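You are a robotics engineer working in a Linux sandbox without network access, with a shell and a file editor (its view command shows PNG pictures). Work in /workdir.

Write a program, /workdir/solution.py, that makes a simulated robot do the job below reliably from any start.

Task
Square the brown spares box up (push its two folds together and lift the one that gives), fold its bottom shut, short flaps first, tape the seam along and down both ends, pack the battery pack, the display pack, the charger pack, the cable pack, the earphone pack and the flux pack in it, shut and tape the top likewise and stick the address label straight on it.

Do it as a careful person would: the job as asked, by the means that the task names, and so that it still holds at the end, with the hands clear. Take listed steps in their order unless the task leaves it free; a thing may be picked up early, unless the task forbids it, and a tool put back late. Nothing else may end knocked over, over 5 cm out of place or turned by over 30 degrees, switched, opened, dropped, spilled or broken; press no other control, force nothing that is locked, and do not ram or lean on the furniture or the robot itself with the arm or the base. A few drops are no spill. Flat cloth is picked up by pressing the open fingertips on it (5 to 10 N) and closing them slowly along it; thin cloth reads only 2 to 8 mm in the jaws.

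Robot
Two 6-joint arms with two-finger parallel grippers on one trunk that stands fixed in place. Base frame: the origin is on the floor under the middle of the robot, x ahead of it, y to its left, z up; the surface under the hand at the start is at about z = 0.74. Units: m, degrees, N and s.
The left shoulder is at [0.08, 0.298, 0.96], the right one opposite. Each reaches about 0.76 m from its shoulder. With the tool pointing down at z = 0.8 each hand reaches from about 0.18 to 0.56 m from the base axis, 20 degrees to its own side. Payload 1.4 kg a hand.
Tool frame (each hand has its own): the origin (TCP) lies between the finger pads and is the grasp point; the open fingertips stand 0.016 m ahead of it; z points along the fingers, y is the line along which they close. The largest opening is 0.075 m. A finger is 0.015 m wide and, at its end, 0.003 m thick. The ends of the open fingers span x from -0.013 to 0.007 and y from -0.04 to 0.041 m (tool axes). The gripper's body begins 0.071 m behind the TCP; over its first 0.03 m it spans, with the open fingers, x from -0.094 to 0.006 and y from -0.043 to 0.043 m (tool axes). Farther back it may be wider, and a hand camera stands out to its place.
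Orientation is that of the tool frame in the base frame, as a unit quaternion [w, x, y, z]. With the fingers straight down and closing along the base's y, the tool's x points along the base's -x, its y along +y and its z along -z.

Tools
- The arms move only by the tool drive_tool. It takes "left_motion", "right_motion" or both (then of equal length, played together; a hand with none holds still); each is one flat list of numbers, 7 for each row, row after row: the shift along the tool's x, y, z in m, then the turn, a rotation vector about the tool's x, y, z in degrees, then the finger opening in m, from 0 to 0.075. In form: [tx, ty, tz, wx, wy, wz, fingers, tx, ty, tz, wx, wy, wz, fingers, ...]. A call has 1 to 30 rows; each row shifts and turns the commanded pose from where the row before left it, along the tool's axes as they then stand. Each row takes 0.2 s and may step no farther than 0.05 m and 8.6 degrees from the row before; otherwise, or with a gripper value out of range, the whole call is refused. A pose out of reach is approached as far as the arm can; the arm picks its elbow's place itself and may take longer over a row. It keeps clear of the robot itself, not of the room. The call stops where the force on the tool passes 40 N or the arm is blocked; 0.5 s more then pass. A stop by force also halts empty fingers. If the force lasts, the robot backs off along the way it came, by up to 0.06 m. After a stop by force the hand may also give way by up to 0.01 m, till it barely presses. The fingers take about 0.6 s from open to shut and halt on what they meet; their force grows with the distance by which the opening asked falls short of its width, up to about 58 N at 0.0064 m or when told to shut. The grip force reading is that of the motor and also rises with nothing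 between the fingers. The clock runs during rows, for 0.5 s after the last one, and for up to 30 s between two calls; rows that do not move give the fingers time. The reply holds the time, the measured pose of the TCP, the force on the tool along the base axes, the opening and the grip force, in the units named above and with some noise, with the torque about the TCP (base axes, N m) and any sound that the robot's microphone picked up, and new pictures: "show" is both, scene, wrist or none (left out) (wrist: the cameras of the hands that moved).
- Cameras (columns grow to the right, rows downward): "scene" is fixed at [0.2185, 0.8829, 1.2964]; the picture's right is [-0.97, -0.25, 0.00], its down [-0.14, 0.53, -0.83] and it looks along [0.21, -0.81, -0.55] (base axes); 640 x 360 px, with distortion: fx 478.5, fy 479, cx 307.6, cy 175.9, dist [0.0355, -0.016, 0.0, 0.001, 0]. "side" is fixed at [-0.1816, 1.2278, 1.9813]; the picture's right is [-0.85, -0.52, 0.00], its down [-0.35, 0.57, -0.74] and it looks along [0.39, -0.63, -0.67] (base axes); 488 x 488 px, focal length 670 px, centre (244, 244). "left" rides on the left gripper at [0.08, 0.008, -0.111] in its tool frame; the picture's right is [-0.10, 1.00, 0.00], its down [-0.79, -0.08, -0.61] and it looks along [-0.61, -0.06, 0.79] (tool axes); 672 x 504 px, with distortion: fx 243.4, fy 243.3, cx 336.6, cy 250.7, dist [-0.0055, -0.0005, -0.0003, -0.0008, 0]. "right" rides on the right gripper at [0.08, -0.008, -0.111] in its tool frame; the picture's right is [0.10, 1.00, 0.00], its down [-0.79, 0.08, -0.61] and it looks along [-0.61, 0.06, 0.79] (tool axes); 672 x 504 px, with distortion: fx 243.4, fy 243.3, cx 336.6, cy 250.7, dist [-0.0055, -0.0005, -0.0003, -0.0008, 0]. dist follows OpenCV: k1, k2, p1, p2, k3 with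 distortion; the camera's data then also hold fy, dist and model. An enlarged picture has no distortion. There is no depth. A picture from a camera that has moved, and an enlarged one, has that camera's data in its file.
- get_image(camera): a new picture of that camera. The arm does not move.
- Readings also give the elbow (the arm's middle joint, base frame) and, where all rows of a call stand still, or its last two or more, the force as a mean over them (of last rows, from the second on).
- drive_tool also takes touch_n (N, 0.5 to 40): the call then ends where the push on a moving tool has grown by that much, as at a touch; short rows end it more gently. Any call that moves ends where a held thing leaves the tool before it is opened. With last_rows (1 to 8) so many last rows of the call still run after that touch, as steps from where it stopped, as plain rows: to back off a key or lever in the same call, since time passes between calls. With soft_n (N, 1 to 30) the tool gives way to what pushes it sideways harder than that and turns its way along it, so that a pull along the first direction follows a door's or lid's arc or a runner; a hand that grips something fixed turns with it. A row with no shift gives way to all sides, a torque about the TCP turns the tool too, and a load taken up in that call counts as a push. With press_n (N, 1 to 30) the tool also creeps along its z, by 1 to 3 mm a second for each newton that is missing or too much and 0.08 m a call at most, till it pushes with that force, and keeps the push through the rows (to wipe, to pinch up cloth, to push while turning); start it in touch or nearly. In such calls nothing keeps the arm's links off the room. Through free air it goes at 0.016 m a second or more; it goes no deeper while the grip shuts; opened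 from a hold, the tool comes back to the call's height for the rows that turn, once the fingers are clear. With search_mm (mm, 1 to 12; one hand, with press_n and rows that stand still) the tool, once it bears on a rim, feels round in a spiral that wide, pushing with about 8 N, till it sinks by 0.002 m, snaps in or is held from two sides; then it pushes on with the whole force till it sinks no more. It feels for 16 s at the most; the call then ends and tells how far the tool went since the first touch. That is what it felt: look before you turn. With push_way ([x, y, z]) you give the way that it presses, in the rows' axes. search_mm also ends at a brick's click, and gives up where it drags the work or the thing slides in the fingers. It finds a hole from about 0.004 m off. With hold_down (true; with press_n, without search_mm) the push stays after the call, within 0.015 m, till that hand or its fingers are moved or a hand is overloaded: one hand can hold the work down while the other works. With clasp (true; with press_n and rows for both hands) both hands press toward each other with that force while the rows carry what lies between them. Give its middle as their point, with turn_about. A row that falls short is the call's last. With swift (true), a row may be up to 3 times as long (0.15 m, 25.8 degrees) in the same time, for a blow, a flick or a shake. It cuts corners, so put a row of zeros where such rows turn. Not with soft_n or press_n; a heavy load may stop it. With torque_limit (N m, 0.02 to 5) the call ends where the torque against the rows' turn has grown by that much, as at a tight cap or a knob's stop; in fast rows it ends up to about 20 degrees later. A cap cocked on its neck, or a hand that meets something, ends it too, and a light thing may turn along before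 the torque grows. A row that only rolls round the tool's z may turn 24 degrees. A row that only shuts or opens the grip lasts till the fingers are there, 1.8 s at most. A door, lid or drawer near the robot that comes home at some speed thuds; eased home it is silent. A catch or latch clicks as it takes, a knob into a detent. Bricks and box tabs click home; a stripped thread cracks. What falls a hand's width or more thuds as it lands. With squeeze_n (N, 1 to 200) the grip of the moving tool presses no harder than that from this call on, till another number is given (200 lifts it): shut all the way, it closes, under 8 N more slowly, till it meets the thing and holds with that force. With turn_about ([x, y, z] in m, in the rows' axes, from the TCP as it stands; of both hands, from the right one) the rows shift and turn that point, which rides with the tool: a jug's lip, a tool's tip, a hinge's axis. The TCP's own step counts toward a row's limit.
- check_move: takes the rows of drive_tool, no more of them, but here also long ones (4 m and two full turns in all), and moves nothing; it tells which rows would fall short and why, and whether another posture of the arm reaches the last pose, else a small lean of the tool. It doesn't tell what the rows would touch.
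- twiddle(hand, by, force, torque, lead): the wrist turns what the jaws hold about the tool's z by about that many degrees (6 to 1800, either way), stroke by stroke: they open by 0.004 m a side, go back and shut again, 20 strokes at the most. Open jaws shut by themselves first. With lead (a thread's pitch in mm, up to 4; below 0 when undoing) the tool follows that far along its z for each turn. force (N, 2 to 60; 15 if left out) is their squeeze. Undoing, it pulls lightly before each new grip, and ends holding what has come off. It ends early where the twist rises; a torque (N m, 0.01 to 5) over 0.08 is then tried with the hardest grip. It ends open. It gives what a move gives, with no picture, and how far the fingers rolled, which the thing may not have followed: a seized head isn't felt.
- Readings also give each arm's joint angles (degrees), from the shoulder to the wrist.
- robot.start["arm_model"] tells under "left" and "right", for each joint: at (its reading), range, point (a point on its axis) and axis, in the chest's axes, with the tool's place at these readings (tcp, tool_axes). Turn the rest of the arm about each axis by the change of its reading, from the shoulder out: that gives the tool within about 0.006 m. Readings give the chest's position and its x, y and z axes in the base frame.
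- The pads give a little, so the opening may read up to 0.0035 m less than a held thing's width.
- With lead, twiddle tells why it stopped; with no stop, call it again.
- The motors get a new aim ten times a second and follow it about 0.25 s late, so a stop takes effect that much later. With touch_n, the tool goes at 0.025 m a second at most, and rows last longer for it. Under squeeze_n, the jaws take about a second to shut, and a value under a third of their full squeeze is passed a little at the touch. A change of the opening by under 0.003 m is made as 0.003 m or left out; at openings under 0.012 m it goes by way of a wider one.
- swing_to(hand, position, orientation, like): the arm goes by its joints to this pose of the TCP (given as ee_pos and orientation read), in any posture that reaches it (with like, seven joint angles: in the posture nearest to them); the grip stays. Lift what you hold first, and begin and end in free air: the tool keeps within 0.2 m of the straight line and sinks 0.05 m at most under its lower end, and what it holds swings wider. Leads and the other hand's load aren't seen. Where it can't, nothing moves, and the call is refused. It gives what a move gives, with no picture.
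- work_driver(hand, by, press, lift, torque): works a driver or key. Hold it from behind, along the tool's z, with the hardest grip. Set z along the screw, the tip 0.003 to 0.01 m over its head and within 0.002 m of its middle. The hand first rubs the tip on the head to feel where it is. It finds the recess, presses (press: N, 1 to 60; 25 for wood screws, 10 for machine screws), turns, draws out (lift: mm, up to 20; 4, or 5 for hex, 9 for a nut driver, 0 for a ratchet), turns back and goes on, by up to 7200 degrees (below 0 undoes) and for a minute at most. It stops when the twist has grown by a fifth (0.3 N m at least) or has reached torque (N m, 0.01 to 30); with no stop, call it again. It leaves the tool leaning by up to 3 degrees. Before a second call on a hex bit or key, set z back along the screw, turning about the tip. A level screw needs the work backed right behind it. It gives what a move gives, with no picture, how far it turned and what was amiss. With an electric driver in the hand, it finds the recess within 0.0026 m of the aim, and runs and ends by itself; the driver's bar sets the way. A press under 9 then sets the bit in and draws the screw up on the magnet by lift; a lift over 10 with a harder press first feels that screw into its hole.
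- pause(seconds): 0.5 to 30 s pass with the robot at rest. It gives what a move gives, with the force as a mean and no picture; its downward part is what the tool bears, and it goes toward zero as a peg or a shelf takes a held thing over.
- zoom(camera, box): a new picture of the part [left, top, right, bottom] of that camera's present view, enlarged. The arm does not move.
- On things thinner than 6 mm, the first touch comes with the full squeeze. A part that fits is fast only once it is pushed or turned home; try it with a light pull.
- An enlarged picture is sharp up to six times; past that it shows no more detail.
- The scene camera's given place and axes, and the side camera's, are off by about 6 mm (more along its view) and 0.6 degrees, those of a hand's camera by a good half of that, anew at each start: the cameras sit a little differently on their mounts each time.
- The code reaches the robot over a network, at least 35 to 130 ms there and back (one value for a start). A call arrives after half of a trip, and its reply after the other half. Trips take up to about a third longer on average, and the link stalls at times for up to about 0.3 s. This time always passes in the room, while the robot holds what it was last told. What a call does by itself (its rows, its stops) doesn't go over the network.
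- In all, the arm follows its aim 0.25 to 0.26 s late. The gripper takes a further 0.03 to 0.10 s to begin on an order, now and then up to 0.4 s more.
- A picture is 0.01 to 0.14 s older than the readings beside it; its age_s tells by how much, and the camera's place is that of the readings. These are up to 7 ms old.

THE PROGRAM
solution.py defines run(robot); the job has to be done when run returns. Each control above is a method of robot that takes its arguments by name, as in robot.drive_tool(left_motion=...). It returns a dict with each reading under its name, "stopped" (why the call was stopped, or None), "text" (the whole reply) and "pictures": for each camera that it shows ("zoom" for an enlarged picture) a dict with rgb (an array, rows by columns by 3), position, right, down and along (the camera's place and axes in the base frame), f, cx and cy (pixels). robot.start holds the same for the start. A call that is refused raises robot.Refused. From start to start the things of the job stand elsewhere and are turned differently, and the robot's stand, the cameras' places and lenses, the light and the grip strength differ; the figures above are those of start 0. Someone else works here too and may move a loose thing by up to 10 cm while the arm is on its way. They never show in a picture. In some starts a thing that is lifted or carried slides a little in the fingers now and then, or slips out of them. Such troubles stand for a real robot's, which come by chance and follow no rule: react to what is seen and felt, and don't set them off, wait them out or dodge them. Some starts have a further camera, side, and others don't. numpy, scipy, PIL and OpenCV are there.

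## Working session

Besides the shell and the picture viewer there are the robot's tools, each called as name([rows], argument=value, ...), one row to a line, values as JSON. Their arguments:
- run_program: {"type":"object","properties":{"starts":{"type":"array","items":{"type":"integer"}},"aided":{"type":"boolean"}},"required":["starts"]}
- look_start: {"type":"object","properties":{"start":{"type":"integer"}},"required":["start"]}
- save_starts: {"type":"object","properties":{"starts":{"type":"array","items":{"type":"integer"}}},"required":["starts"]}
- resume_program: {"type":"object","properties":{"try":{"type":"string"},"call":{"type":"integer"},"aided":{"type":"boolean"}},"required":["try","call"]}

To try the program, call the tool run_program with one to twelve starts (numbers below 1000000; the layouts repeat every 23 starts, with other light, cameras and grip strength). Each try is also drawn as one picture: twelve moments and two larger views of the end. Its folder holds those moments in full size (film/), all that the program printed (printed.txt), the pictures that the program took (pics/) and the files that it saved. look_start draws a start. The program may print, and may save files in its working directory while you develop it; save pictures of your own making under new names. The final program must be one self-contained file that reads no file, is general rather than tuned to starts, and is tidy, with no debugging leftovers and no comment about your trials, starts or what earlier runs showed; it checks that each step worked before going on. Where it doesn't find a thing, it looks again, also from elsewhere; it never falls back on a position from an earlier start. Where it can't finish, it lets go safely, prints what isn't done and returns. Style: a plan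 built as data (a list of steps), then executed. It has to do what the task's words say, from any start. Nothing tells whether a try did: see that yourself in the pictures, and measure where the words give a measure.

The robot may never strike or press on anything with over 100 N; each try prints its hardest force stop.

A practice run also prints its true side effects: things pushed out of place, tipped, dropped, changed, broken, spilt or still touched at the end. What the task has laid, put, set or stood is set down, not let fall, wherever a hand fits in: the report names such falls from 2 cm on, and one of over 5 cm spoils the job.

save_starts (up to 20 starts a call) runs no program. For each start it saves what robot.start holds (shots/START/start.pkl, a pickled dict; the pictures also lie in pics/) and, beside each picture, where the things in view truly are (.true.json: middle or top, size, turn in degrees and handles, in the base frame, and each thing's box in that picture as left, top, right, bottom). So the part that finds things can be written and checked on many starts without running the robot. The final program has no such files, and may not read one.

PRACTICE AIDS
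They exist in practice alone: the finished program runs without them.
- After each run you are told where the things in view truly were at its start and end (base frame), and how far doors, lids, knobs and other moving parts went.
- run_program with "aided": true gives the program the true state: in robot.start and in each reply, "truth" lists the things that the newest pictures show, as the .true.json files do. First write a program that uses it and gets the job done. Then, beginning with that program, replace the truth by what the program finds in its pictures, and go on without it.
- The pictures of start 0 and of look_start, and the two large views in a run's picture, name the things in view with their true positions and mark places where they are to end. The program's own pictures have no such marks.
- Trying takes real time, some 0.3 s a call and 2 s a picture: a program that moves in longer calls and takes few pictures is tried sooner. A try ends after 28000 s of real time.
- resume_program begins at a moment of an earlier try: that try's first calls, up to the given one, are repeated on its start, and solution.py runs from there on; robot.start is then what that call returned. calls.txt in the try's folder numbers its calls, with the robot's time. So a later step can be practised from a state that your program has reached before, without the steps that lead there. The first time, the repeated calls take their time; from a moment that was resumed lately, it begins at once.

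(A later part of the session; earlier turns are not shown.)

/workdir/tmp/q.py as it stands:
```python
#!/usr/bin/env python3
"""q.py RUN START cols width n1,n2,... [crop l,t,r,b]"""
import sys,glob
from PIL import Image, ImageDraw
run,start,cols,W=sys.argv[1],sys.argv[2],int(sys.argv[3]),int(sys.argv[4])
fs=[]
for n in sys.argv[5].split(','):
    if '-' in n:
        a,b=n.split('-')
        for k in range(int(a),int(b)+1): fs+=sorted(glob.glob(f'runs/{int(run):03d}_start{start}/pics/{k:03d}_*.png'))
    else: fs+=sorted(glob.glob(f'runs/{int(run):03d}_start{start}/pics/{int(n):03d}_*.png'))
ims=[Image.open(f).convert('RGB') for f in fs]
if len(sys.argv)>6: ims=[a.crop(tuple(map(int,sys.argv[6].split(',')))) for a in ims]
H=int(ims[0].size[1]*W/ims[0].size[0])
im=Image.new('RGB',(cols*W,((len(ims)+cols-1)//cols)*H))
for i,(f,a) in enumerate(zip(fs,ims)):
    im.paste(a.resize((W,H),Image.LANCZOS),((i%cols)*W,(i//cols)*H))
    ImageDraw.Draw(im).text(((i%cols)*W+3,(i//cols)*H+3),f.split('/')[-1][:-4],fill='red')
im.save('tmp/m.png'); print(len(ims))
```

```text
truly, at the start (base frame, m): brown spares box middle [0.329, 0.084, 0.742], turned -84.0 degrees; battery pack middle [0.324, 0.257, 0.751], turned 23.0 degrees; brown spares box inside top [0.287, 0.079, 0.818], turned -84.0 degrees; display pack middle [0.634, 0.257, 0.752], turned -13.0 degrees; charger pack middle [0.438, 0.337, 0.758], turned 54.0 degrees; cable pack middle [0.312, 0.376, 0.754], turned -175.0 degrees; earphone pack middle [0.23, 0.302, 0.755], turned 36.0 degrees; flux pack middle [0.498, 0.174, 0.756], turned -80.0 degrees; address label middle [0.579, -0.451, 0.815], turned -86.0 degrees; brown spares box back bottom flap middle [0.258, -0.074, 0.751], turned to 0.0 degrees (shut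 90.0, open 0.0); brown spares box back wall middle [0.344, -0.065, 0.751], turned to 178.0 degrees (shut 90.0, open 0.0); brown spares box front bottom flap middle [0.243, 0.075, 0.742], turned to 0.0 degrees (shut 90.0, open 0.0); brown spares box left bottom flap middle [0.243, 0.11, 0.748], turned to 0.0 degrees (shut 90.0, open 0.0); brown spares box left wall middle [0.325, 0.119, 0.748], turned to 2.0 degrees (shut 90.0, open 0.0); brown spares box back top flap middle [0.43, -0.057, 0.751], turned to 0.0 degrees (shut 90.0, open 0.0); brown spares box front top flap middle [0.415, 0.093, 0.742], turned to 0.0 degrees (shut 90.0, open 0.0)
truly, at the end (base frame, m): brown spares box middle [0.492, 0.01, 0.79], turned -97.0 degrees; battery pack middle [0.446, -0.056, 0.758], turned -97.0 degrees; brown spares box inside top [0.416, 0.019, 0.748], turned -97.0 degrees; display pack middle [0.454, 0.012, 0.756], turned 83.0 degrees; charger pack middle [0.375, 0.027, 0.761], turned 82.0 degrees; cable pack middle [0.448, 0.015, 0.782], turned -96.0 degrees; earphone pack middle [0.363, -0.044, 0.762], turned 82.0 degrees; flux pack middle [0.366, 0.028, 0.795], turned -7.0 degrees; address label middle [0.442, 0.01, 0.84], turned -8.0 degrees; red tape gun middle [0.358, -0.305, 0.769], turned 4.0 degrees; brown spares box left top flap middle [0.425, 0.09, 0.832], turned to 93.6 degrees (shut 90.0, open 0.0); brown spares box left wall middle [0.429, 0.128, 0.79], turned to 88.2 degrees (shut 90.0, open 0.0); brown spares box right top flap middle [0.406, -0.057, 0.834], turned to 90.0 degrees (shut 90.0, open 0.0); brown spares box right wall middle [0.402, -0.095, 0.79], turned to 88.2 degrees (shut 90.0, open 0.0); brown spares box back top flap middle [0.377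, 0.019, 0.838], turned to 90.2 degrees (shut 90.0, open 0.0); brown spares box back wall middle [0.339, 0.023, 0.79], turned to 91.8 degrees (shut 90.0, open 0.0)
truly, parts that move: brown spares box back bottom flap turns from 90 (shut) to 0 (open) degrees: 0 at the start, -17.4 to 90.5 on the way, 90 at the end; brown spares box back wall turns from 90 (shut) to 0 (open) degrees: 178 at the start, 45 to 178 on the way, 91.8 at the end; brown spares box front bottom flap turns from 90 (shut) to 0 (open) degrees: 0 at the start, -1.1 to 90.4 on the way, 90 at the end; brown spares box left bottom flap turns from 90 (shut) to 0 (open) degrees: 0 at the start, 0 to 155.5 on the way, 91.1 at the end; brown spares box left wall turns from 90 (shut) to 0 (open) degrees: 2 at the start, 2 to 135 on the way, 88.2 at the end; brown spares box back top flap turns from 90 (shut) to 0 (open) degrees: 0 at the start, -1.3 to 90.4 on the way, 90.2 at the end; brown spares box front top flap turns from 90 (shut) to 0 (open) degrees: 0 at the start, -0.5 to 90.4 on the way, 90.3 at the end; brown spares box left top flap turns from 90 (shut) to 0 (open) degrees: 0 at the start, 0 to 154.4 on the way, 93.6 at the end
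The box is packed, taped and labelled.

start 171: the program ran to its end; ended at 1769 s after 1136 calls; force stops 0; side effects: none; picture: runs/112_start171/film.png
truly, at the start (base frame, m): brown spares box middle [0.411, 0.144, 0.742], turned -104.0 degrees; battery pack middle [0.229, 0.284, 0.751], turned 7.0 degrees; brown spares box inside top [0.37, 0.154, 0.818], turned -104.0 degrees; display pack middle [0.28, 0.389, 0.752], turned 90.0 degrees; charger pack middle [0.607, 0.253, 0.758], turned -81.0 degrees; cable pack middle [0.294, 0.489, 0.754], turned 71.0 degrees; earphone pack middle [0.559, 0.38, 0.755], turned 134.0 degrees; flux pack middle [0.423, 0.327, 0.756], turned -124.0 degrees; address label middle [0.483, -0.401, 0.815], turned -95.0 degrees; brown spares box back bottom flap middle [0.291, 0.02, 0.751], turned to 0.0 degrees (shut 90.0, open 0.0); brown spares box right bottom flap middle [0.286, -0.015, 0.744], turned to -0.0 degrees (shut 90.0, open 0.0); brown spares box back wall middle [0.375, -0.001, 0.751], turned to 178.0 degrees (shut 90.0, open 0.0); brown spares box front bottom flap middle [0.327, 0.165, 0.742], turned to 0.0 degrees (shut 90.0, open 0.0); brown spares box left bottom flap middle [0.34, 0.198, 0.748], turned to 0.0 degrees (shut 90.0, open 0.0); brown spares box back top flap middle [0.459, -0.022, 0.751], turned to 0.0 degrees (shut 90.0, open 0.0); brown spares box left wall middle [0.42, 0.178, 0.748], turned to 2.0 degrees (shut 90.0, open 0.0)
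truly, at the end (base frame, m): brown spares box middle [0.486, 0.011, 0.79], turned -95.0 degrees; battery pack middle [0.442, -0.055, 0.758], turned -95.0 degrees; brown spares box inside top [0.409, 0.018, 0.748], turned -95.0 degrees; display pack middle [0.448, 0.015, 0.756], turned -95.0 degrees; charger pack middle [0.37, 0.028, 0.761], turned -96.0 degrees; cable pack middle [0.443, 0.019, 0.782], turned -95.0 degrees; earphone pack middle [0.36, -0.044, 0.762], turned 83.0 degrees; flux pack middle [0.365, 0.028, 0.795], turned -6.0 degrees; address label middle [0.434, 0.015, 0.84], turned -6.0 degrees; red tape gun middle [0.382, -0.241, 0.769], turned -2.0 degrees; brown spares box left top flap middle [0.416, 0.09, 0.832], turned to 93.4 degrees (shut 90.0, open 0.0); brown spares box left wall middle [0.419, 0.128, 0.79], turned to 89.0 degrees (shut 90.0, open 0.0); brown spares box right top flap middle [0.402, -0.057, 0.834], turned to 90.0 degrees (shut 90.0, open 0.0); brown spares box right wall middle [0.399, -0.095, 0.79], turned to 89.0 degrees (shut 90.0, open 0.0); brown spares box back top flap middle [0.371, 0.019, 0.838], turned to 90.3 degrees (shut 90.0, open 0.0); label feeder middle [0.509, -0.403, 0.777], turned -95.0 degrees
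truly, parts that move: brown spares box back bottom flap turns from 90 (shut) to 0 (open) degrees: 0 at the start, -18.9 to 90.5 on the way, 90 at the end; brown spares box right bottom flap turns from 90 (shut) to 0 (open) degrees: -0 at the start, -0 to 153.7 on the way, 89.7 at the end; brown spares box back wall turns from 90 (shut) to 0 (open) degrees: 178 at the start, 45 to 178 on the way, 91 at the end; brown spares box front bottom flap turns from 90 (shut) to 0 (open) degrees: 0 at the start, 0 to 90.4 on the way, 90 at the end; brown spares box left bottom flap turns from 90 (shut) to 0 (open) degrees: 0 at the start, 0 to 154.5 on the way, 90.4 at the end; brown spares box back top flap turns from 90 (shut) to 0 (open) degrees: 0 at the start, -0.5 to 90.5 on the way, 90.3 at the end; brown spares box left wall turns from 90 (shut) to 0 (open) degrees: 2 at the start, 2 to 135 on the way, 89 at the end; brown spares box right wall turns from 90 (shut) to 0 (open) degrees: 2 at the start, 2 to 135 on the way, 89 at the end
The box is packed, taped and labelled.

start 176: the program ran to its end; ended at 1704 s after 1133 calls; force stops 0; side effects: none; picture: runs/112_start176/film.png
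truly, at the start (base frame, m): brown spares box middle [0.291, 0.045, 0.742], turned -82.0 degrees; battery pack middle [0.225, 0.256, 0.751], turned 152.0 degrees; brown spares box inside top [0.25, 0.039, 0.818], turned -82.0 degrees; display pack middle [0.292, 0.354, 0.752], turned -86.0 degrees; charger pack middle [0.503, 0.237, 0.758], turned 2.0 degrees; cable pack middle [0.375, 0.263, 0.754], turned -150.0 degrees; earphone pack middle [0.554, 0.403, 0.755], turned -114.0 degrees; flux pack middle [0.473, 0.057, 0.756], turned -135.0 degrees; address label middle [0.622, -0.381, 0.815], turned -114.0 degrees; brown spares box back wall middle [0.313, -0.104, 0.751], turned to 178.0 degrees (shut 90.0, open 0.0); brown spares box back bottom flap middle [0.227, -0.116, 0.751], turned to 0.0 degrees (shut 90.0, open 0.0); brown spares box front bottom flap middle [0.206, 0.032, 0.742], turned to 0.0 degrees (shut 90.0, open 0.0); brown spares box back top flap middle [0.398, -0.091, 0.751], turned to 0.0 degrees (shut 90.0, open 0.0); brown spares box left wall middle [0.286, 0.08, 0.748], turned to 2.0 degrees (shut 90.0, open 0.0); brown spares box left bottom flap middle [0.205, 0.068, 0.748], turned to 0.0 degrees (shut 90.0, open 0.0); brown spares box front top flap middle [0.377, 0.057, 0.742], turned to 0.0 degrees (shut 90.0, open 0.0)
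truly, at the end (base frame, m): brown spares box middle [0.485, 0.009, 0.79], turned -95.0 degrees; battery pack middle [0.441, -0.06, 0.758], turned -95.0 degrees; display pack middle [0.446, 0.009, 0.756], turned 85.0 degrees; charger pack middle [0.369, 0.027, 0.761], turned 84.0 degrees; cable pack middle [0.441, 0.012, 0.782], turned 85.0 degrees; earphone pack middle [0.357, -0.046, 0.762], turned -97.0 degrees; address label middle [0.434, 0.013, 0.84], turned -7.0 degrees; red tape gun middle [0.372, -0.309, 0.769], turned 24.0 degrees; brown spares box left top flap middle [0.416, 0.088, 0.832], turned to 93.1 degrees (shut 90.0, open 0.0); brown spares box left wall middle [0.418, 0.126, 0.79], turned to 89.0 degrees (shut 90.0, open 0.0); brown spares box right top flap middle [0.402, -0.059, 0.834], turned to 90.0 degrees (shut 90.0, open 0.0); brown spares box right wall middle [0.399, -0.097, 0.79], turned to 89.0 degrees (shut 90.0, open 0.0); brown spares box back top flap middle [0.37, 0.017, 0.838], turned to 90.2 degrees (shut 90.0, open 0.0); brown spares box back wall middle [0.332, 0.02, 0.79], turned to 91.0 degrees (shut 90.0, open 0.0); brown spares box left bottom flap middle [0.416, 0.088, 0.746], turned to 90.3 degrees (shut 90.0, open 0.0); brown spares box front top flap middle [0.447, 0.013, 0.838], turned to 90.3 degrees (shut 90.0, open 0.0)
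truly, parts that move: brown spares box back wall turns from 90 (shut) to 0 (open) degrees: 178 at the start, 45 to 178 on the way, 91 at the end; brown spares box back bottom flap turns from 90 (shut) to 0 (open) degrees: 0 at the start, -18.1 to 90.5 on the way, 90 at the end; brown spares box front bottom flap turns from 90 (shut) to 0 (open) degrees: 0 at the start, 0 to 90.4 on the way, 90 at the end; brown spares box back top flap turns from 90 (shut) to 0 (open) degrees: 0 at the start, -1.1 to 90.4 on the way, 90.2 at the end; brown spares box left wall turns from 90 (shut) to 0 (open) degrees: 2 at the start, 2 to 135 on the way, 89 at the end; brown spares box left bottom flap turns from 90 (shut) to 0 (open) degrees: 0 at the start, 0 to 154.2 on the way, 90.3 at the end; brown spares box front top flap turns from 90 (shut) to 0 (open) degrees: 0 at the start, -0.6 to 90.5 on the way, 90.3 at the end; brown spares box left top flap turns from 90 (shut) to 0 (open) degrees: 0 at the start, 0 to 153.6 on the way, 93.1 at the end
The box is packed, taped and labelled.
```

```bash
cd /workdir && cat tmp/fe.py && python3 tmp/fe.py 112
```

```text
import sys,glob
from PIL import Image, ImageDraw
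run=sys.argv[1]
ds=sorted(glob.glob(f'runs/{run}_start*'),key=lambda d:int(d.split('start')[1]))
W,H=330,230
cols=4
im=Image.new('RGB',(cols*W,((len(ds)+cols-1)//cols)*H))
for i,d in enumerate(ds):
    f=sorted(glob.glob(d+'/film/11_*.png'))[0]
    a=Image.open(f).convert('RGB')
    a=a.resize((W,int(a.size[1]*W/a.size[0])))
    im.paste(a,((i%cols)*W,(i//cols)*H))
    ImageDraw.Draw(im).text(((i%cols)*W+3,(i//cols)*H+3),d.split('start')[1],fill='yellow')
im.save('tmp/m.png')
print(Image.open(f).size)
(640, 400)
```

View /workdir/tmp/m.png

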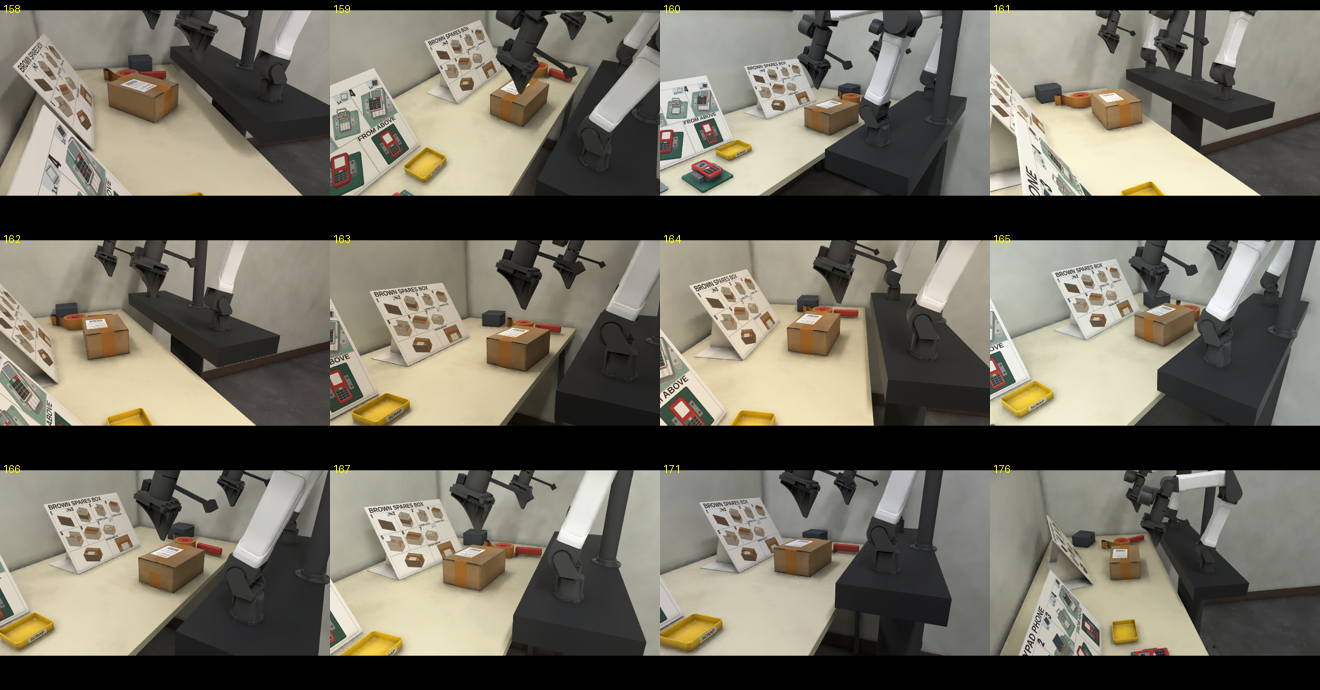

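```bash
cd /workdir && ls runs/112_start176/film; ls runs/112_start176/pics | grep png | sed 's/.png//' | sort -n | awk -F_ '$1>780 && $1<1010' | tr '\n' ' '
```

```text
00_0s.png
01_60s.png
02_109s.png
03_178s.png
04_279s.png
05_431s.png
06_596s.png
07_815s.png
08_1005s.png
09_1238s.png
10_1449s.png
11_1704s.png
786_left 807_left 808_right 810_left 811_right 815_left 817_left 824_left 844_left 845_right 847_left 848_right 864_left 865_right 867_left 868_right 885_left 886_right 888_left 889_right 901_left 902_right 905_left 906_right 945_left 946_right 948_left 949_right 953_right 955_right 961_right 966_right 973_right 983_right 1001_right 
```

View /workdir/runs/112_start176/film.png

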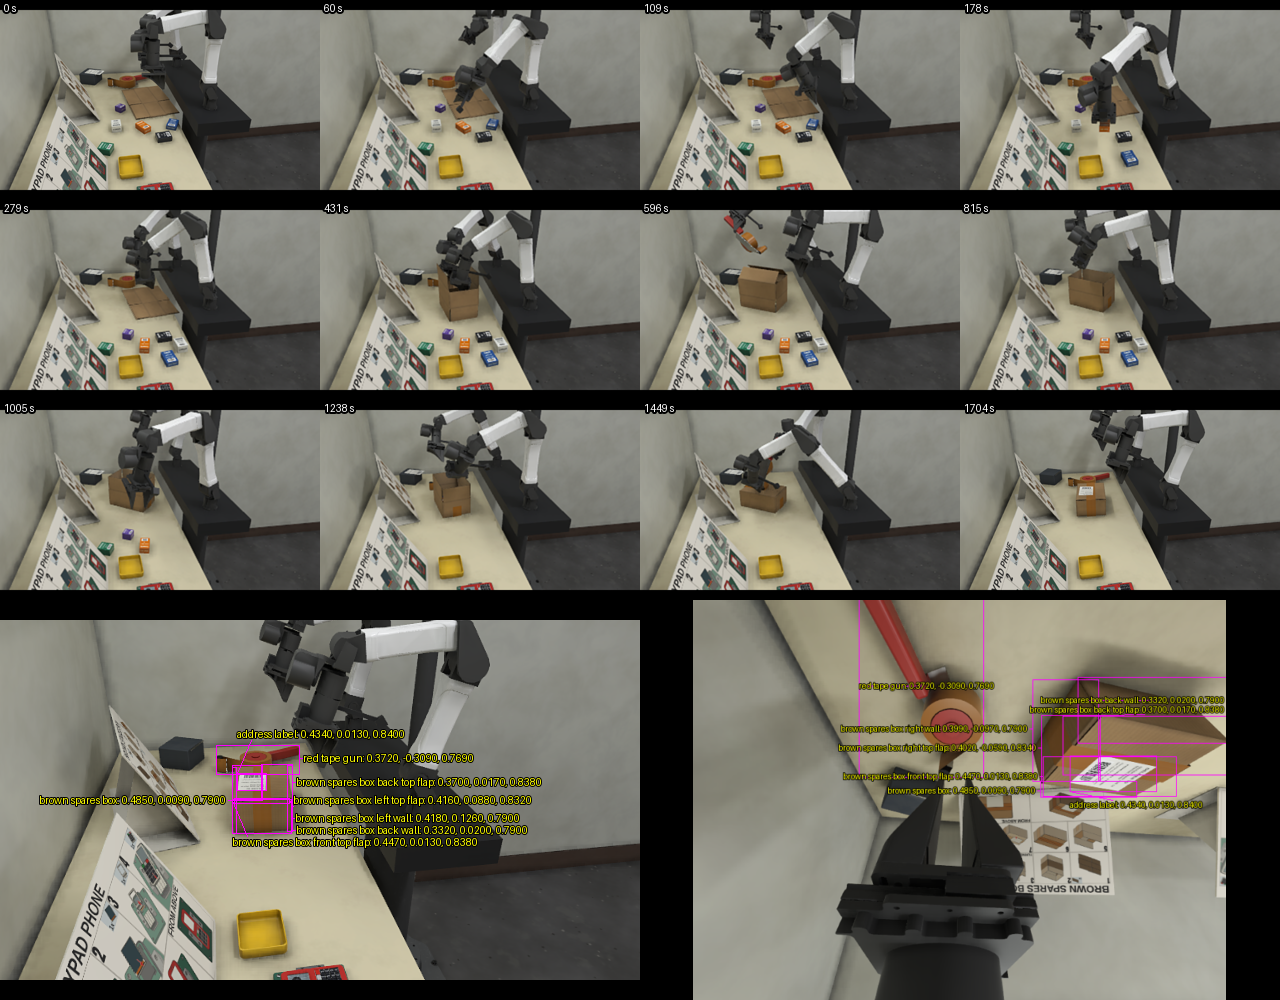

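```bash
cd /workdir && python3 tmp/q.py 112 176 4 330 824,844,845,847,848,864,865,867,868,885,886,888 && python3 - <<'EOF'
import re
L=[l.split() for l in open('/workdir/runs/112_start176/calls.txt')]
L=[l for l in L if 1040<float(l[1])<1200]
print(' '.join((f'\n{l[0]}@{l[1]}:' if l[3]=='get_image' else '')+l[3][0] for l in L))
EOF
```

```text
12
d d s d d d d d d d d d d d 
693@1066.1:g 
694@1066.2:g d 
696@1069.0:g 
697@1069.1:g d s d 
701@1075.9:g d 
703@1079.3:g d s d d d 
709@1088.3:g d d d d d s d d d d d 
721@1109.8:g d 
723@1112.1:g d s d d d 
729@1120.4:g d d d d d s d d d d d d d d d d d d d d 
750@1151.6:g 
751@1151.7:g d 
753@1157.9:g 
754@1158.0:g d s d 
758@1165.4:g d 
760@1168.1:g d s d d d 
766@1176.5:g d d d d d s d d d d d d d d d
```

View /workdir/tmp/m.png

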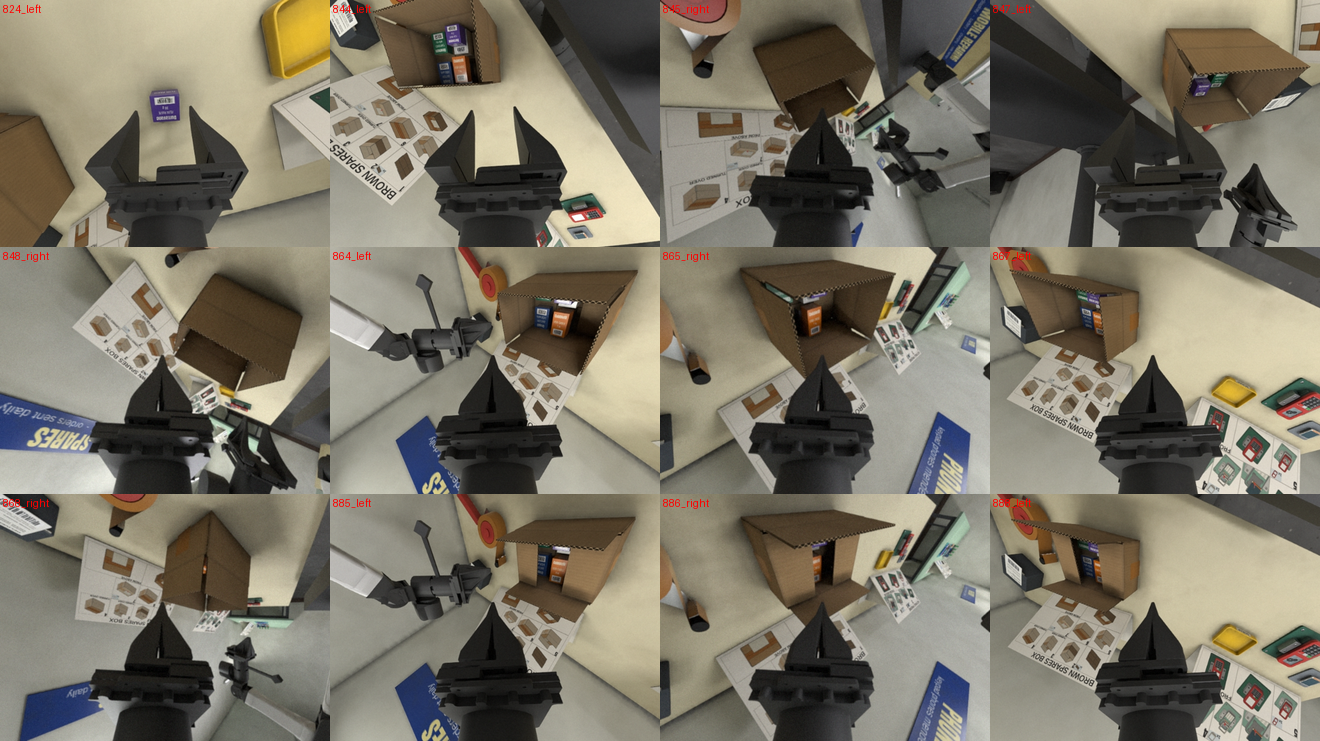

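```bash
cd /workdir; cmp solution.py tmp/final_v6.py && echo same; grep -nE "\b(log|rep|peek|DEV|open|pickle|truth|zoom|TODO|debug)\b *[\(\[]" solution.py | grep -v "np.log"; grep -niE "trial|earlier run|start [0-9]|layout" solution.py; grep -n "print(" solution.py; grep -n "^import\|^from" solution.py; grep -n "#" solution.py | cut -c1-130; cat runs/112_start*/calls.txt | awk 'NF>4' | head
```

```text
same
709:def footprint(solids, margin=0.0, shape=GRID.shape[:2]):
739:        inner, outer = (footprint(placed(shape, *GRID[half, half, :2], yaw), margin, (2 * half + 1,) * 2) for margin in (0, 0.016))
838:        image = image * ~footprint(placed(shape, *guess), 0.01)
873:    taken = (top < 0.6) & ~footprint([*movable, *lying_tube(*job.box), *placed(GUN_OUTLINE, *job.gun)], 0.025) & job.table
874:    taken |= footprint(placed(LABEL_SHAPE, *job.label))
886:        uncovered = np.where(footprint(lying_tube(*job.box), 0.012), np.float32('nan'), top)
895:            job.loose &= ~footprint(placed(GUN_SHAPE, *job.gun), 0.04)
928:        region = (job.loose | (range_from(pose) < 0.06)) & ~footprint(neighbours(job, name))
973:    pack, pose, others = PACKS[name], job.packs[name], footprint(neighbours(job, name) + job.box_outline())
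976:             if not (others & footprint(placed([jaws], *pose + turn * Z))).any()]
987:    return footprint(neighbours(job, name) + placed(GUN_OUTLINE, *job.gun) + job.box_outline()) | job.fixed
1042:    taken, outline = obstacles(job, name), footprint([pack_solid(name, (*GRID[14, 14, :2], job.packs[name][2]))], 0, (29, 29))
1088:        inside = [name for name, pose in job.packs.items() if (footprint([pack_solid(name, pose)]) & zone).any()]
1092:        if not (footprint([pack_solid(name, locate_pack(job, name))]) & zone).any():
1114:    taken = footprint(placed(GUN_OUTLINE, *job.gun))
1117:        if not (taken & footprint(placed([brick(-FOLD, FOLD, -0.125, 0.125, 0, 0), brick(0, FOLD + 0.03, -0.04, 0.04, 0, 0)], *pose), 0.012)).any():
1126:    return footprint(swept, 0.008) | (range_from(level(target, 0) - (FOLD + 0.02) * heading(target[2])) < 0.065) | (GRID[..., 1] < 0.23)
1610:    swept = footprint(arm.hull(np.linspace(arm.wanted, low, 12)))
1611:    free = arm.at()[2] < 0.82 and not (swept & (footprint(job.box_outline(), 0.01) | (job.fixed & (job.depth > 0)))).any()
1632:    room, sleeve = distance_to(footprint(sum(boxes, []), 0.012) | (job.fixed & (job.depth > 0))), distance_to(footprint(boxes[0]))
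1655:    body, arm, grasps, room = job.body, job.right, {}, distance_to(footprint(job.box_outline()))
1978:    zone, misses = footprint(job.box_outline(), 0.02), 0
2239:            print(f'Could not {name}: {trouble}.')
2240:            print('Not done: ' + '; '.join(entry[0] for entry in PLAN[number:]) + '.')
2243:    print('The box is packed, taped and labelled.')
6:from collections import namedtuple
7:from functools import partial
8:from itertools import product
10:import cv2
11:import numpy as np
12:from scipy.spatial.transform import Rotation
14:# ---------------------------------------------------------------- geometry
85:# ---------------------------------------------------------------- the arms
93:# How far off the joints' zeros, the camera's turn and shift, and the shoulder's turn and shift may be.
371:# ---------------------------------------------------------------- pictures
562:# ---------------------------------------------------------------- shapes and colours
760:# ---------------------------------------------------------------- the job
904:# ---------------------------------------------------------------- moving the packs
1105:# ---------------------------------------------------------------- squaring the box up
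1387:# ---------------------------------------------------------------- folding the flaps
1518:# ---------------------------------------------------------------- handling the tape gun
1725:# ---------------------------------------------------------------- taping
1927:# ---------------------------------------------------------------- turning the box over and packing it
2048:# ---------------------------------------------------------------- the label
```

run_program(starts=[168,169,170,172,173,174,175,177,178,179,180])

```text
start 168: the program ran to its end; ended at 1720 s after 1130 calls; force stops 0; side effects: none; picture: runs/113_start168/film.png
truly, at the start (base frame, m): brown spares box middle [0.36, 0.105, 0.742], turned -90.0 degrees; battery pack middle [0.23, 0.282, 0.751], turned -3.0 degrees; brown spares box inside top [0.318, 0.105, 0.818], turned -90.0 degrees; display pack middle [0.28, 0.461, 0.752], turned 34.0 degrees; charger pack middle [0.562, 0.052, 0.758], turned -112.0 degrees; cable pack middle [0.519, 0.193, 0.754], turned 179.0 degrees; earphone pack middle [0.546, -0.048, 0.755], turned 59.0 degrees; flux pack middle [0.316, 0.253, 0.756], turned 139.0 degrees; address label middle [0.495, -0.397, 0.815], turned -90.0 degrees; red tape gun middle [0.384, -0.249, 0.769], turned 2.0 degrees; label feeder middle [0.521, -0.397, 0.777], turned -90.0 degrees; brown spares box left bottom flap middle [0.278, 0.14, 0.748], turned to 0.0 degrees (shut 90.0, open 0.0); brown spares box left wall middle [0.36, 0.14, 0.748], turned to 2.0 degrees (shut 90.0, open 0.0); brown spares box front bottom flap middle [0.274, 0.105, 0.742], turned to 0.0 degrees (shut 90.0, open 0.0); brown spares box left top flap middle [0.442, 0.14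, 0.748], turned to 0.0 degrees (shut 90.0, open 0.0); brown spares box front top flap middle [0.446, 0.105, 0.742], turned to 0.0 degrees (shut 90.0, open 0.0)
truly, at the end (base frame, m): brown spares box middle [0.473, 0.014, 0.79], turned -95.0 degrees; battery pack middle [0.428, -0.052, 0.758], turned 84.0 degrees; brown spares box inside top [0.397, 0.021, 0.748], turned -95.0 degrees; display pack middle [0.432, 0.015, 0.756], turned 86.0 degrees; charger pack middle [0.356, 0.032, 0.761], turned -95.0 degrees; cable pack middle [0.427, 0.019, 0.782], turned 84.0 degrees; earphone pack middle [0.345, -0.041, 0.762], turned 83.0 degrees; flux pack middle [0.346, 0.031, 0.795], turned -95.0 degrees; address label middle [0.42, 0.016, 0.84], turned -7.0 degrees; red tape gun middle [0.382, -0.251, 0.769], turned 1.0 degrees; brown spares box left top flap middle [0.404, 0.093, 0.832], turned to 93.6 degrees (shut 90.0, open 0.0); brown spares box left wall middle [0.406, 0.131, 0.79], turned to 89.0 degrees (shut 90.0, open 0.0); brown spares box right top flap middle [0.389, -0.054, 0.834], turned to 90.0 degrees (shut 90.0, open 0.0); brown spares box right wall middle [0.387, -0.092, 0.79], turned to 89.0 degrees (shut 90.0, open 0.0); brown spares box back top flap middle [0.358, 0.022, 0.838], turned to 90.3 degrees (shut 90.0, open 0.0); brown spares box back wall middle [0.32, 0.025, 0.79], turned to 91.0 degrees (shut 90.0, open 0.0)
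truly, parts that move: brown spares box left bottom flap turns from 90 (shut) to 0 (open) degrees: 0 at the start, 0 to 154.7 on the way, 90.5 at the end; brown spares box left wall turns from 90 (shut) to 0 (open) degrees: 2 at the start, 2 to 135 on the way, 89 at the end; brown spares box front bottom flap turns from 90 (shut) to 0 (open) degrees: 0 at the start, -1 to 90.4 on the way, 90 at the end; brown spares box left top flap turns from 90 (shut) to 0 (open) degrees: 0 at the start, 0 to 154.2 on the way, 93.6 at the end; brown spares box front top flap turns from 90 (shut) to 0 (open) degrees: 0 at the start, -0.4 to 90.5 on the way, 90.3 at the end; brown spares box right bottom flap turns from 90 (shut) to 0 (open) degrees: -0 at the start, -0 to 154 on the way, 89.8 at the end; brown spares box right wall turns from 90 (shut) to 0 (open) degrees: 2 at the start, 2 to 135 on the way, 89 at the end; brown spares box back bottom flap turns from 90 (shut) to 0 (open) degrees: 0 at the start, -17.7 to 90.4 on the way, 90 at the end
The box is packed, taped and labelled.

start 169: the program ran to its end; ended at 1650 s after 1100 calls; force stops 0; side effects: none; picture: runs/113_start169/film.png
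truly, at the start (base frame, m): brown spares box middle [0.319, 0.105, 0.742], turned -85.0 degrees; battery pack middle [0.54, 0.064, 0.751], turned 66.0 degrees; brown spares box inside top [0.277, 0.101, 0.818], turned -85.0 degrees; display pack middle [0.335, 0.286, 0.752], turned 48.0 degrees; charger pack middle [0.336, 0.493, 0.758], turned -167.0 degrees; cable pack middle [0.448, 0.457, 0.754], turned 105.0 degrees; earphone pack middle [0.54, 0.366, 0.755], turned 9.0 degrees; flux pack middle [0.634, 0.313, 0.756], turned 3.0 degrees; address label middle [0.555, -0.403, 0.815], turned -92.0 degrees; brown spares box back bottom flap middle [0.245, -0.052, 0.751], turned to 0.0 degrees (shut 90.0, open 0.0); brown spares box back wall middle [0.331, -0.045, 0.751], turned to 178.0 degrees (shut 90.0, open 0.0); brown spares box front bottom flap middle [0.233, 0.098, 0.742], turned to 0.0 degrees (shut 90.0, open 0.0); brown spares box back top flap middle [0.417, -0.038, 0.751], turned to 0.0 degrees (shut 90.0, open 0.0); brown spares box left bottom flap middle [0.234, 0.133, 0.748], turned to 0.0 degrees (shut 90.0, open 0.0); brown spares box left wall middle [0.316, 0.14, 0.748], turned to 2.0 degrees (shut 90.0, open 0.0); brown spares box front top flap middle [0.405, 0.112, 0.742], turned to 0.0 degrees (shut 90.0, open 0.0)
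truly, at the end (base frame, m): brown spares box middle [0.499, 0.017, 0.79], turned -93.0 degrees; battery pack middle [0.457, -0.051, 0.758], turned -93.0 degrees; brown spares box inside top [0.422, 0.021, 0.748], turned -93.0 degrees; display pack middle [0.458, 0.02, 0.756], turned -92.0 degrees; charger pack middle [0.383, 0.031, 0.761], turned 87.0 degrees; cable pack middle [0.456, 0.021, 0.782], turned -93.0 degrees; earphone pack middle [0.374, -0.042, 0.762], turned 86.0 degrees; flux pack middle [0.371, 0.03, 0.795], turned 86.0 degrees; address label middle [0.448, 0.018, 0.84], turned -4.0 degrees; red tape gun middle [0.43, -0.237, 0.769], turned -4.0 degrees; brown spares box left top flap middle [0.426, 0.093, 0.832], turned to 93.1 degrees (shut 90.0, open 0.0); brown spares box left wall middle [0.427, 0.131, 0.79], turned to 88.9 degrees (shut 90.0, open 0.0); brown spares box right top flap middle [0.418, -0.054, 0.834], turned to 90.0 degrees (shut 90.0, open 0.0); brown spares box right wall middle [0.417, -0.092, 0.79], turned to 88.9 degrees (shut 90.0, open 0.0); brown spares box back top flap middle [0.383, 0.02, 0.838], turned to 90.2 degrees (shut 90.0, open 0.0); brown spares box back wall middle [0.345, 0.022, 0.79], turned to 91.1 degrees (shut 90.0, open 0.0)
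truly, parts that move: brown spares box back bottom flap turns from 90 (shut) to 0 (open) degrees: 0 at the start, -18.6 to 90.5 on the way, 90 at the end; brown spares box back wall turns from 90 (shut) to 0 (open) degrees: 178 at the start, 45 to 178 on the way, 91.1 at the end; brown spares box front bottom flap turns from 90 (shut) to 0 (open) degrees: 0 at the start, -1.5 to 90.4 on the way, 90 at the end; brown spares box back top flap turns from 90 (shut) to 0 (open) degrees: 0 at the start, -0.6 to 90.4 on the way, 90.2 at the end; brown spares box left bottom flap turns from 90 (shut) to 0 (open) degrees: 0 at the start, 0 to 154.8 on the way, 90.6 at the end; brown spares box left wall turns from 90 (shut) to 0 (open) degrees: 2 at the start, 2 to 135 on the way, 88.9 at the end; brown spares box front top flap turns from 90 (shut) to 0 (open) degrees: 0 at the start, -0.4 to 90.5 on the way, 90.3 at the end; brown spares box right wall turns from 90 (shut) to 0 (open) degrees: 2 at the start, 2 to 135 on the way, 88.9 at the end
The box is packed, taped and labelled.

start 170: the program ran to its end; ended at 1859 s after 1232 calls; force stops 0; side effects: none; picture: runs/113_start170/film.png
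truly, at the start (base frame, m): brown spares box middle [0.521, 0.133, 0.742], turned -98.0 degrees; battery pack middle [0.43, 0.491, 0.751], turned -145.0 degrees; brown spares box inside top [0.479, 0.139, 0.818], turned -98.0 degrees; display pack middle [0.71, 0.351, 0.752], turned -107.0 degrees; charger pack middle [0.708, 0.2, 0.758], turned -112.0 degrees; cable pack middle [0.598, 0.474, 0.754], turned 77.0 degrees; earphone pack middle [0.55, 0.312, 0.755], turned 124.0 degrees; flux pack middle [0.502, 0.407, 0.756], turned 96.0 degrees; address label middle [0.657, -0.348, 0.815], turned -91.0 degrees; brown spares box back bottom flap middle [0.414, -0.003, 0.751], turned to 0.0 degrees (shut 90.0, open 0.0); brown spares box right bottom flap middle [0.412, -0.038, 0.744], turned to -0.0 degrees (shut 90.0, open 0.0); brown spares box front bottom flap middle [0.436, 0.146, 0.742], turned to 0.0 degrees (shut 90.0, open 0.0); brown spares box back wall middle [0.499, -0.015, 0.751], turned to 178.0 degrees (shut 90.0, open 0.0); brown spares box left bottom flap middle [0.445, 0.18, 0.748], turned to 0.0 degrees (shut 90.0, open 0.0); brown spares box left wall middle [0.526, 0.168, 0.748], turned to 2.0 degrees (shut 90.0, open 0.0); rubber keypad middle [0.511, 0.775, 0.775], turned -90.0 degrees
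truly, at the end (base frame, m): brown spares box middle [0.521, 0.014, 0.79], turned -96.0 degrees; battery pack middle [0.476, -0.05, 0.758], turned 85.0 degrees; brown spares box inside top [0.444, 0.021, 0.748], turned -96.0 degrees; display pack middle [0.482, 0.015, 0.756], turned 85.0 degrees; charger pack middle [0.406, 0.029, 0.761], turned -98.0 degrees; cable pack middle [0.48, 0.019, 0.782], turned -94.0 degrees; earphone pack middle [0.393, -0.044, 0.762], turned 83.0 degrees; flux pack middle [0.395, 0.031, 0.795], turned -5.0 degrees; address label middle [0.471, 0.018, 0.84], turned -6.0 degrees; brown spares box left top flap middle [0.452, 0.093, 0.832], turned to 93.0 degrees (shut 90.0, open 0.0); brown spares box left wall middle [0.455, 0.131, 0.79], turned to 89.0 degrees (shut 90.0, open 0.0); brown spares box right wall middle [0.433, -0.091, 0.79], turned to 89.0 degrees (shut 90.0, open 0.0); brown spares box right top flap middle [0.436, -0.053, 0.834], turned to 90.0 degrees (shut 90.0, open 0.0); brown spares box back top flap middle [0.405, 0.022, 0.838], turned to 90.3 degrees (shut 90.0, open 0.0); brown spares box back wall middle [0.367, 0.026, 0.79], turned to 91.0 degrees (shut 90.0, open 0.0); red tape gun middle [0.518, -0.197, 0.769], turned 0.0 degrees
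truly, parts that move: brown spares box back bottom flap turns from 90 (shut) to 0 (open) degrees: 0 at the start, -16.4 to 90.5 on the way, 90 at the end; brown spares box right bottom flap turns from 90 (shut) to 0 (open) degrees: -0 at the start, -0 to 152.9 on the way, 89.7 at the end; brown spares box front bottom flap turns from 90 (shut) to 0 (open) degrees: 0 at the start, 0 to 90.4 on the way, 90 at the end; brown spares box back wall turns from 90 (shut) to 0 (open) degrees: 178 at the start, 45 to 178 on the way, 91 at the end; brown spares box left bottom flap turns from 90 (shut) to 0 (open) degrees: 0 at the start, 0 to 154 on the way, 90.1 at the end; brown spares box left wall turns from 90 (shut) to 0 (open) degrees: 2 at the start, 2 to 135 on the way, 89 at the end; brown spares box back top flap turns from 90 (shut) to 0 (open) degrees: 0 at the start, -1 to 90.5 on the way, 90.3 at the end; brown spares box right wall turns from 90 (shut) to 0 (open) degrees: 2 at the start, 2 to 135 on the way, 89 at the end
The box is packed, taped and labelled.

start 172: the program ran to its end; ended at 1745 s after 1140 calls; force stops 0; side effects: none; picture: runs/113_start172/film.png
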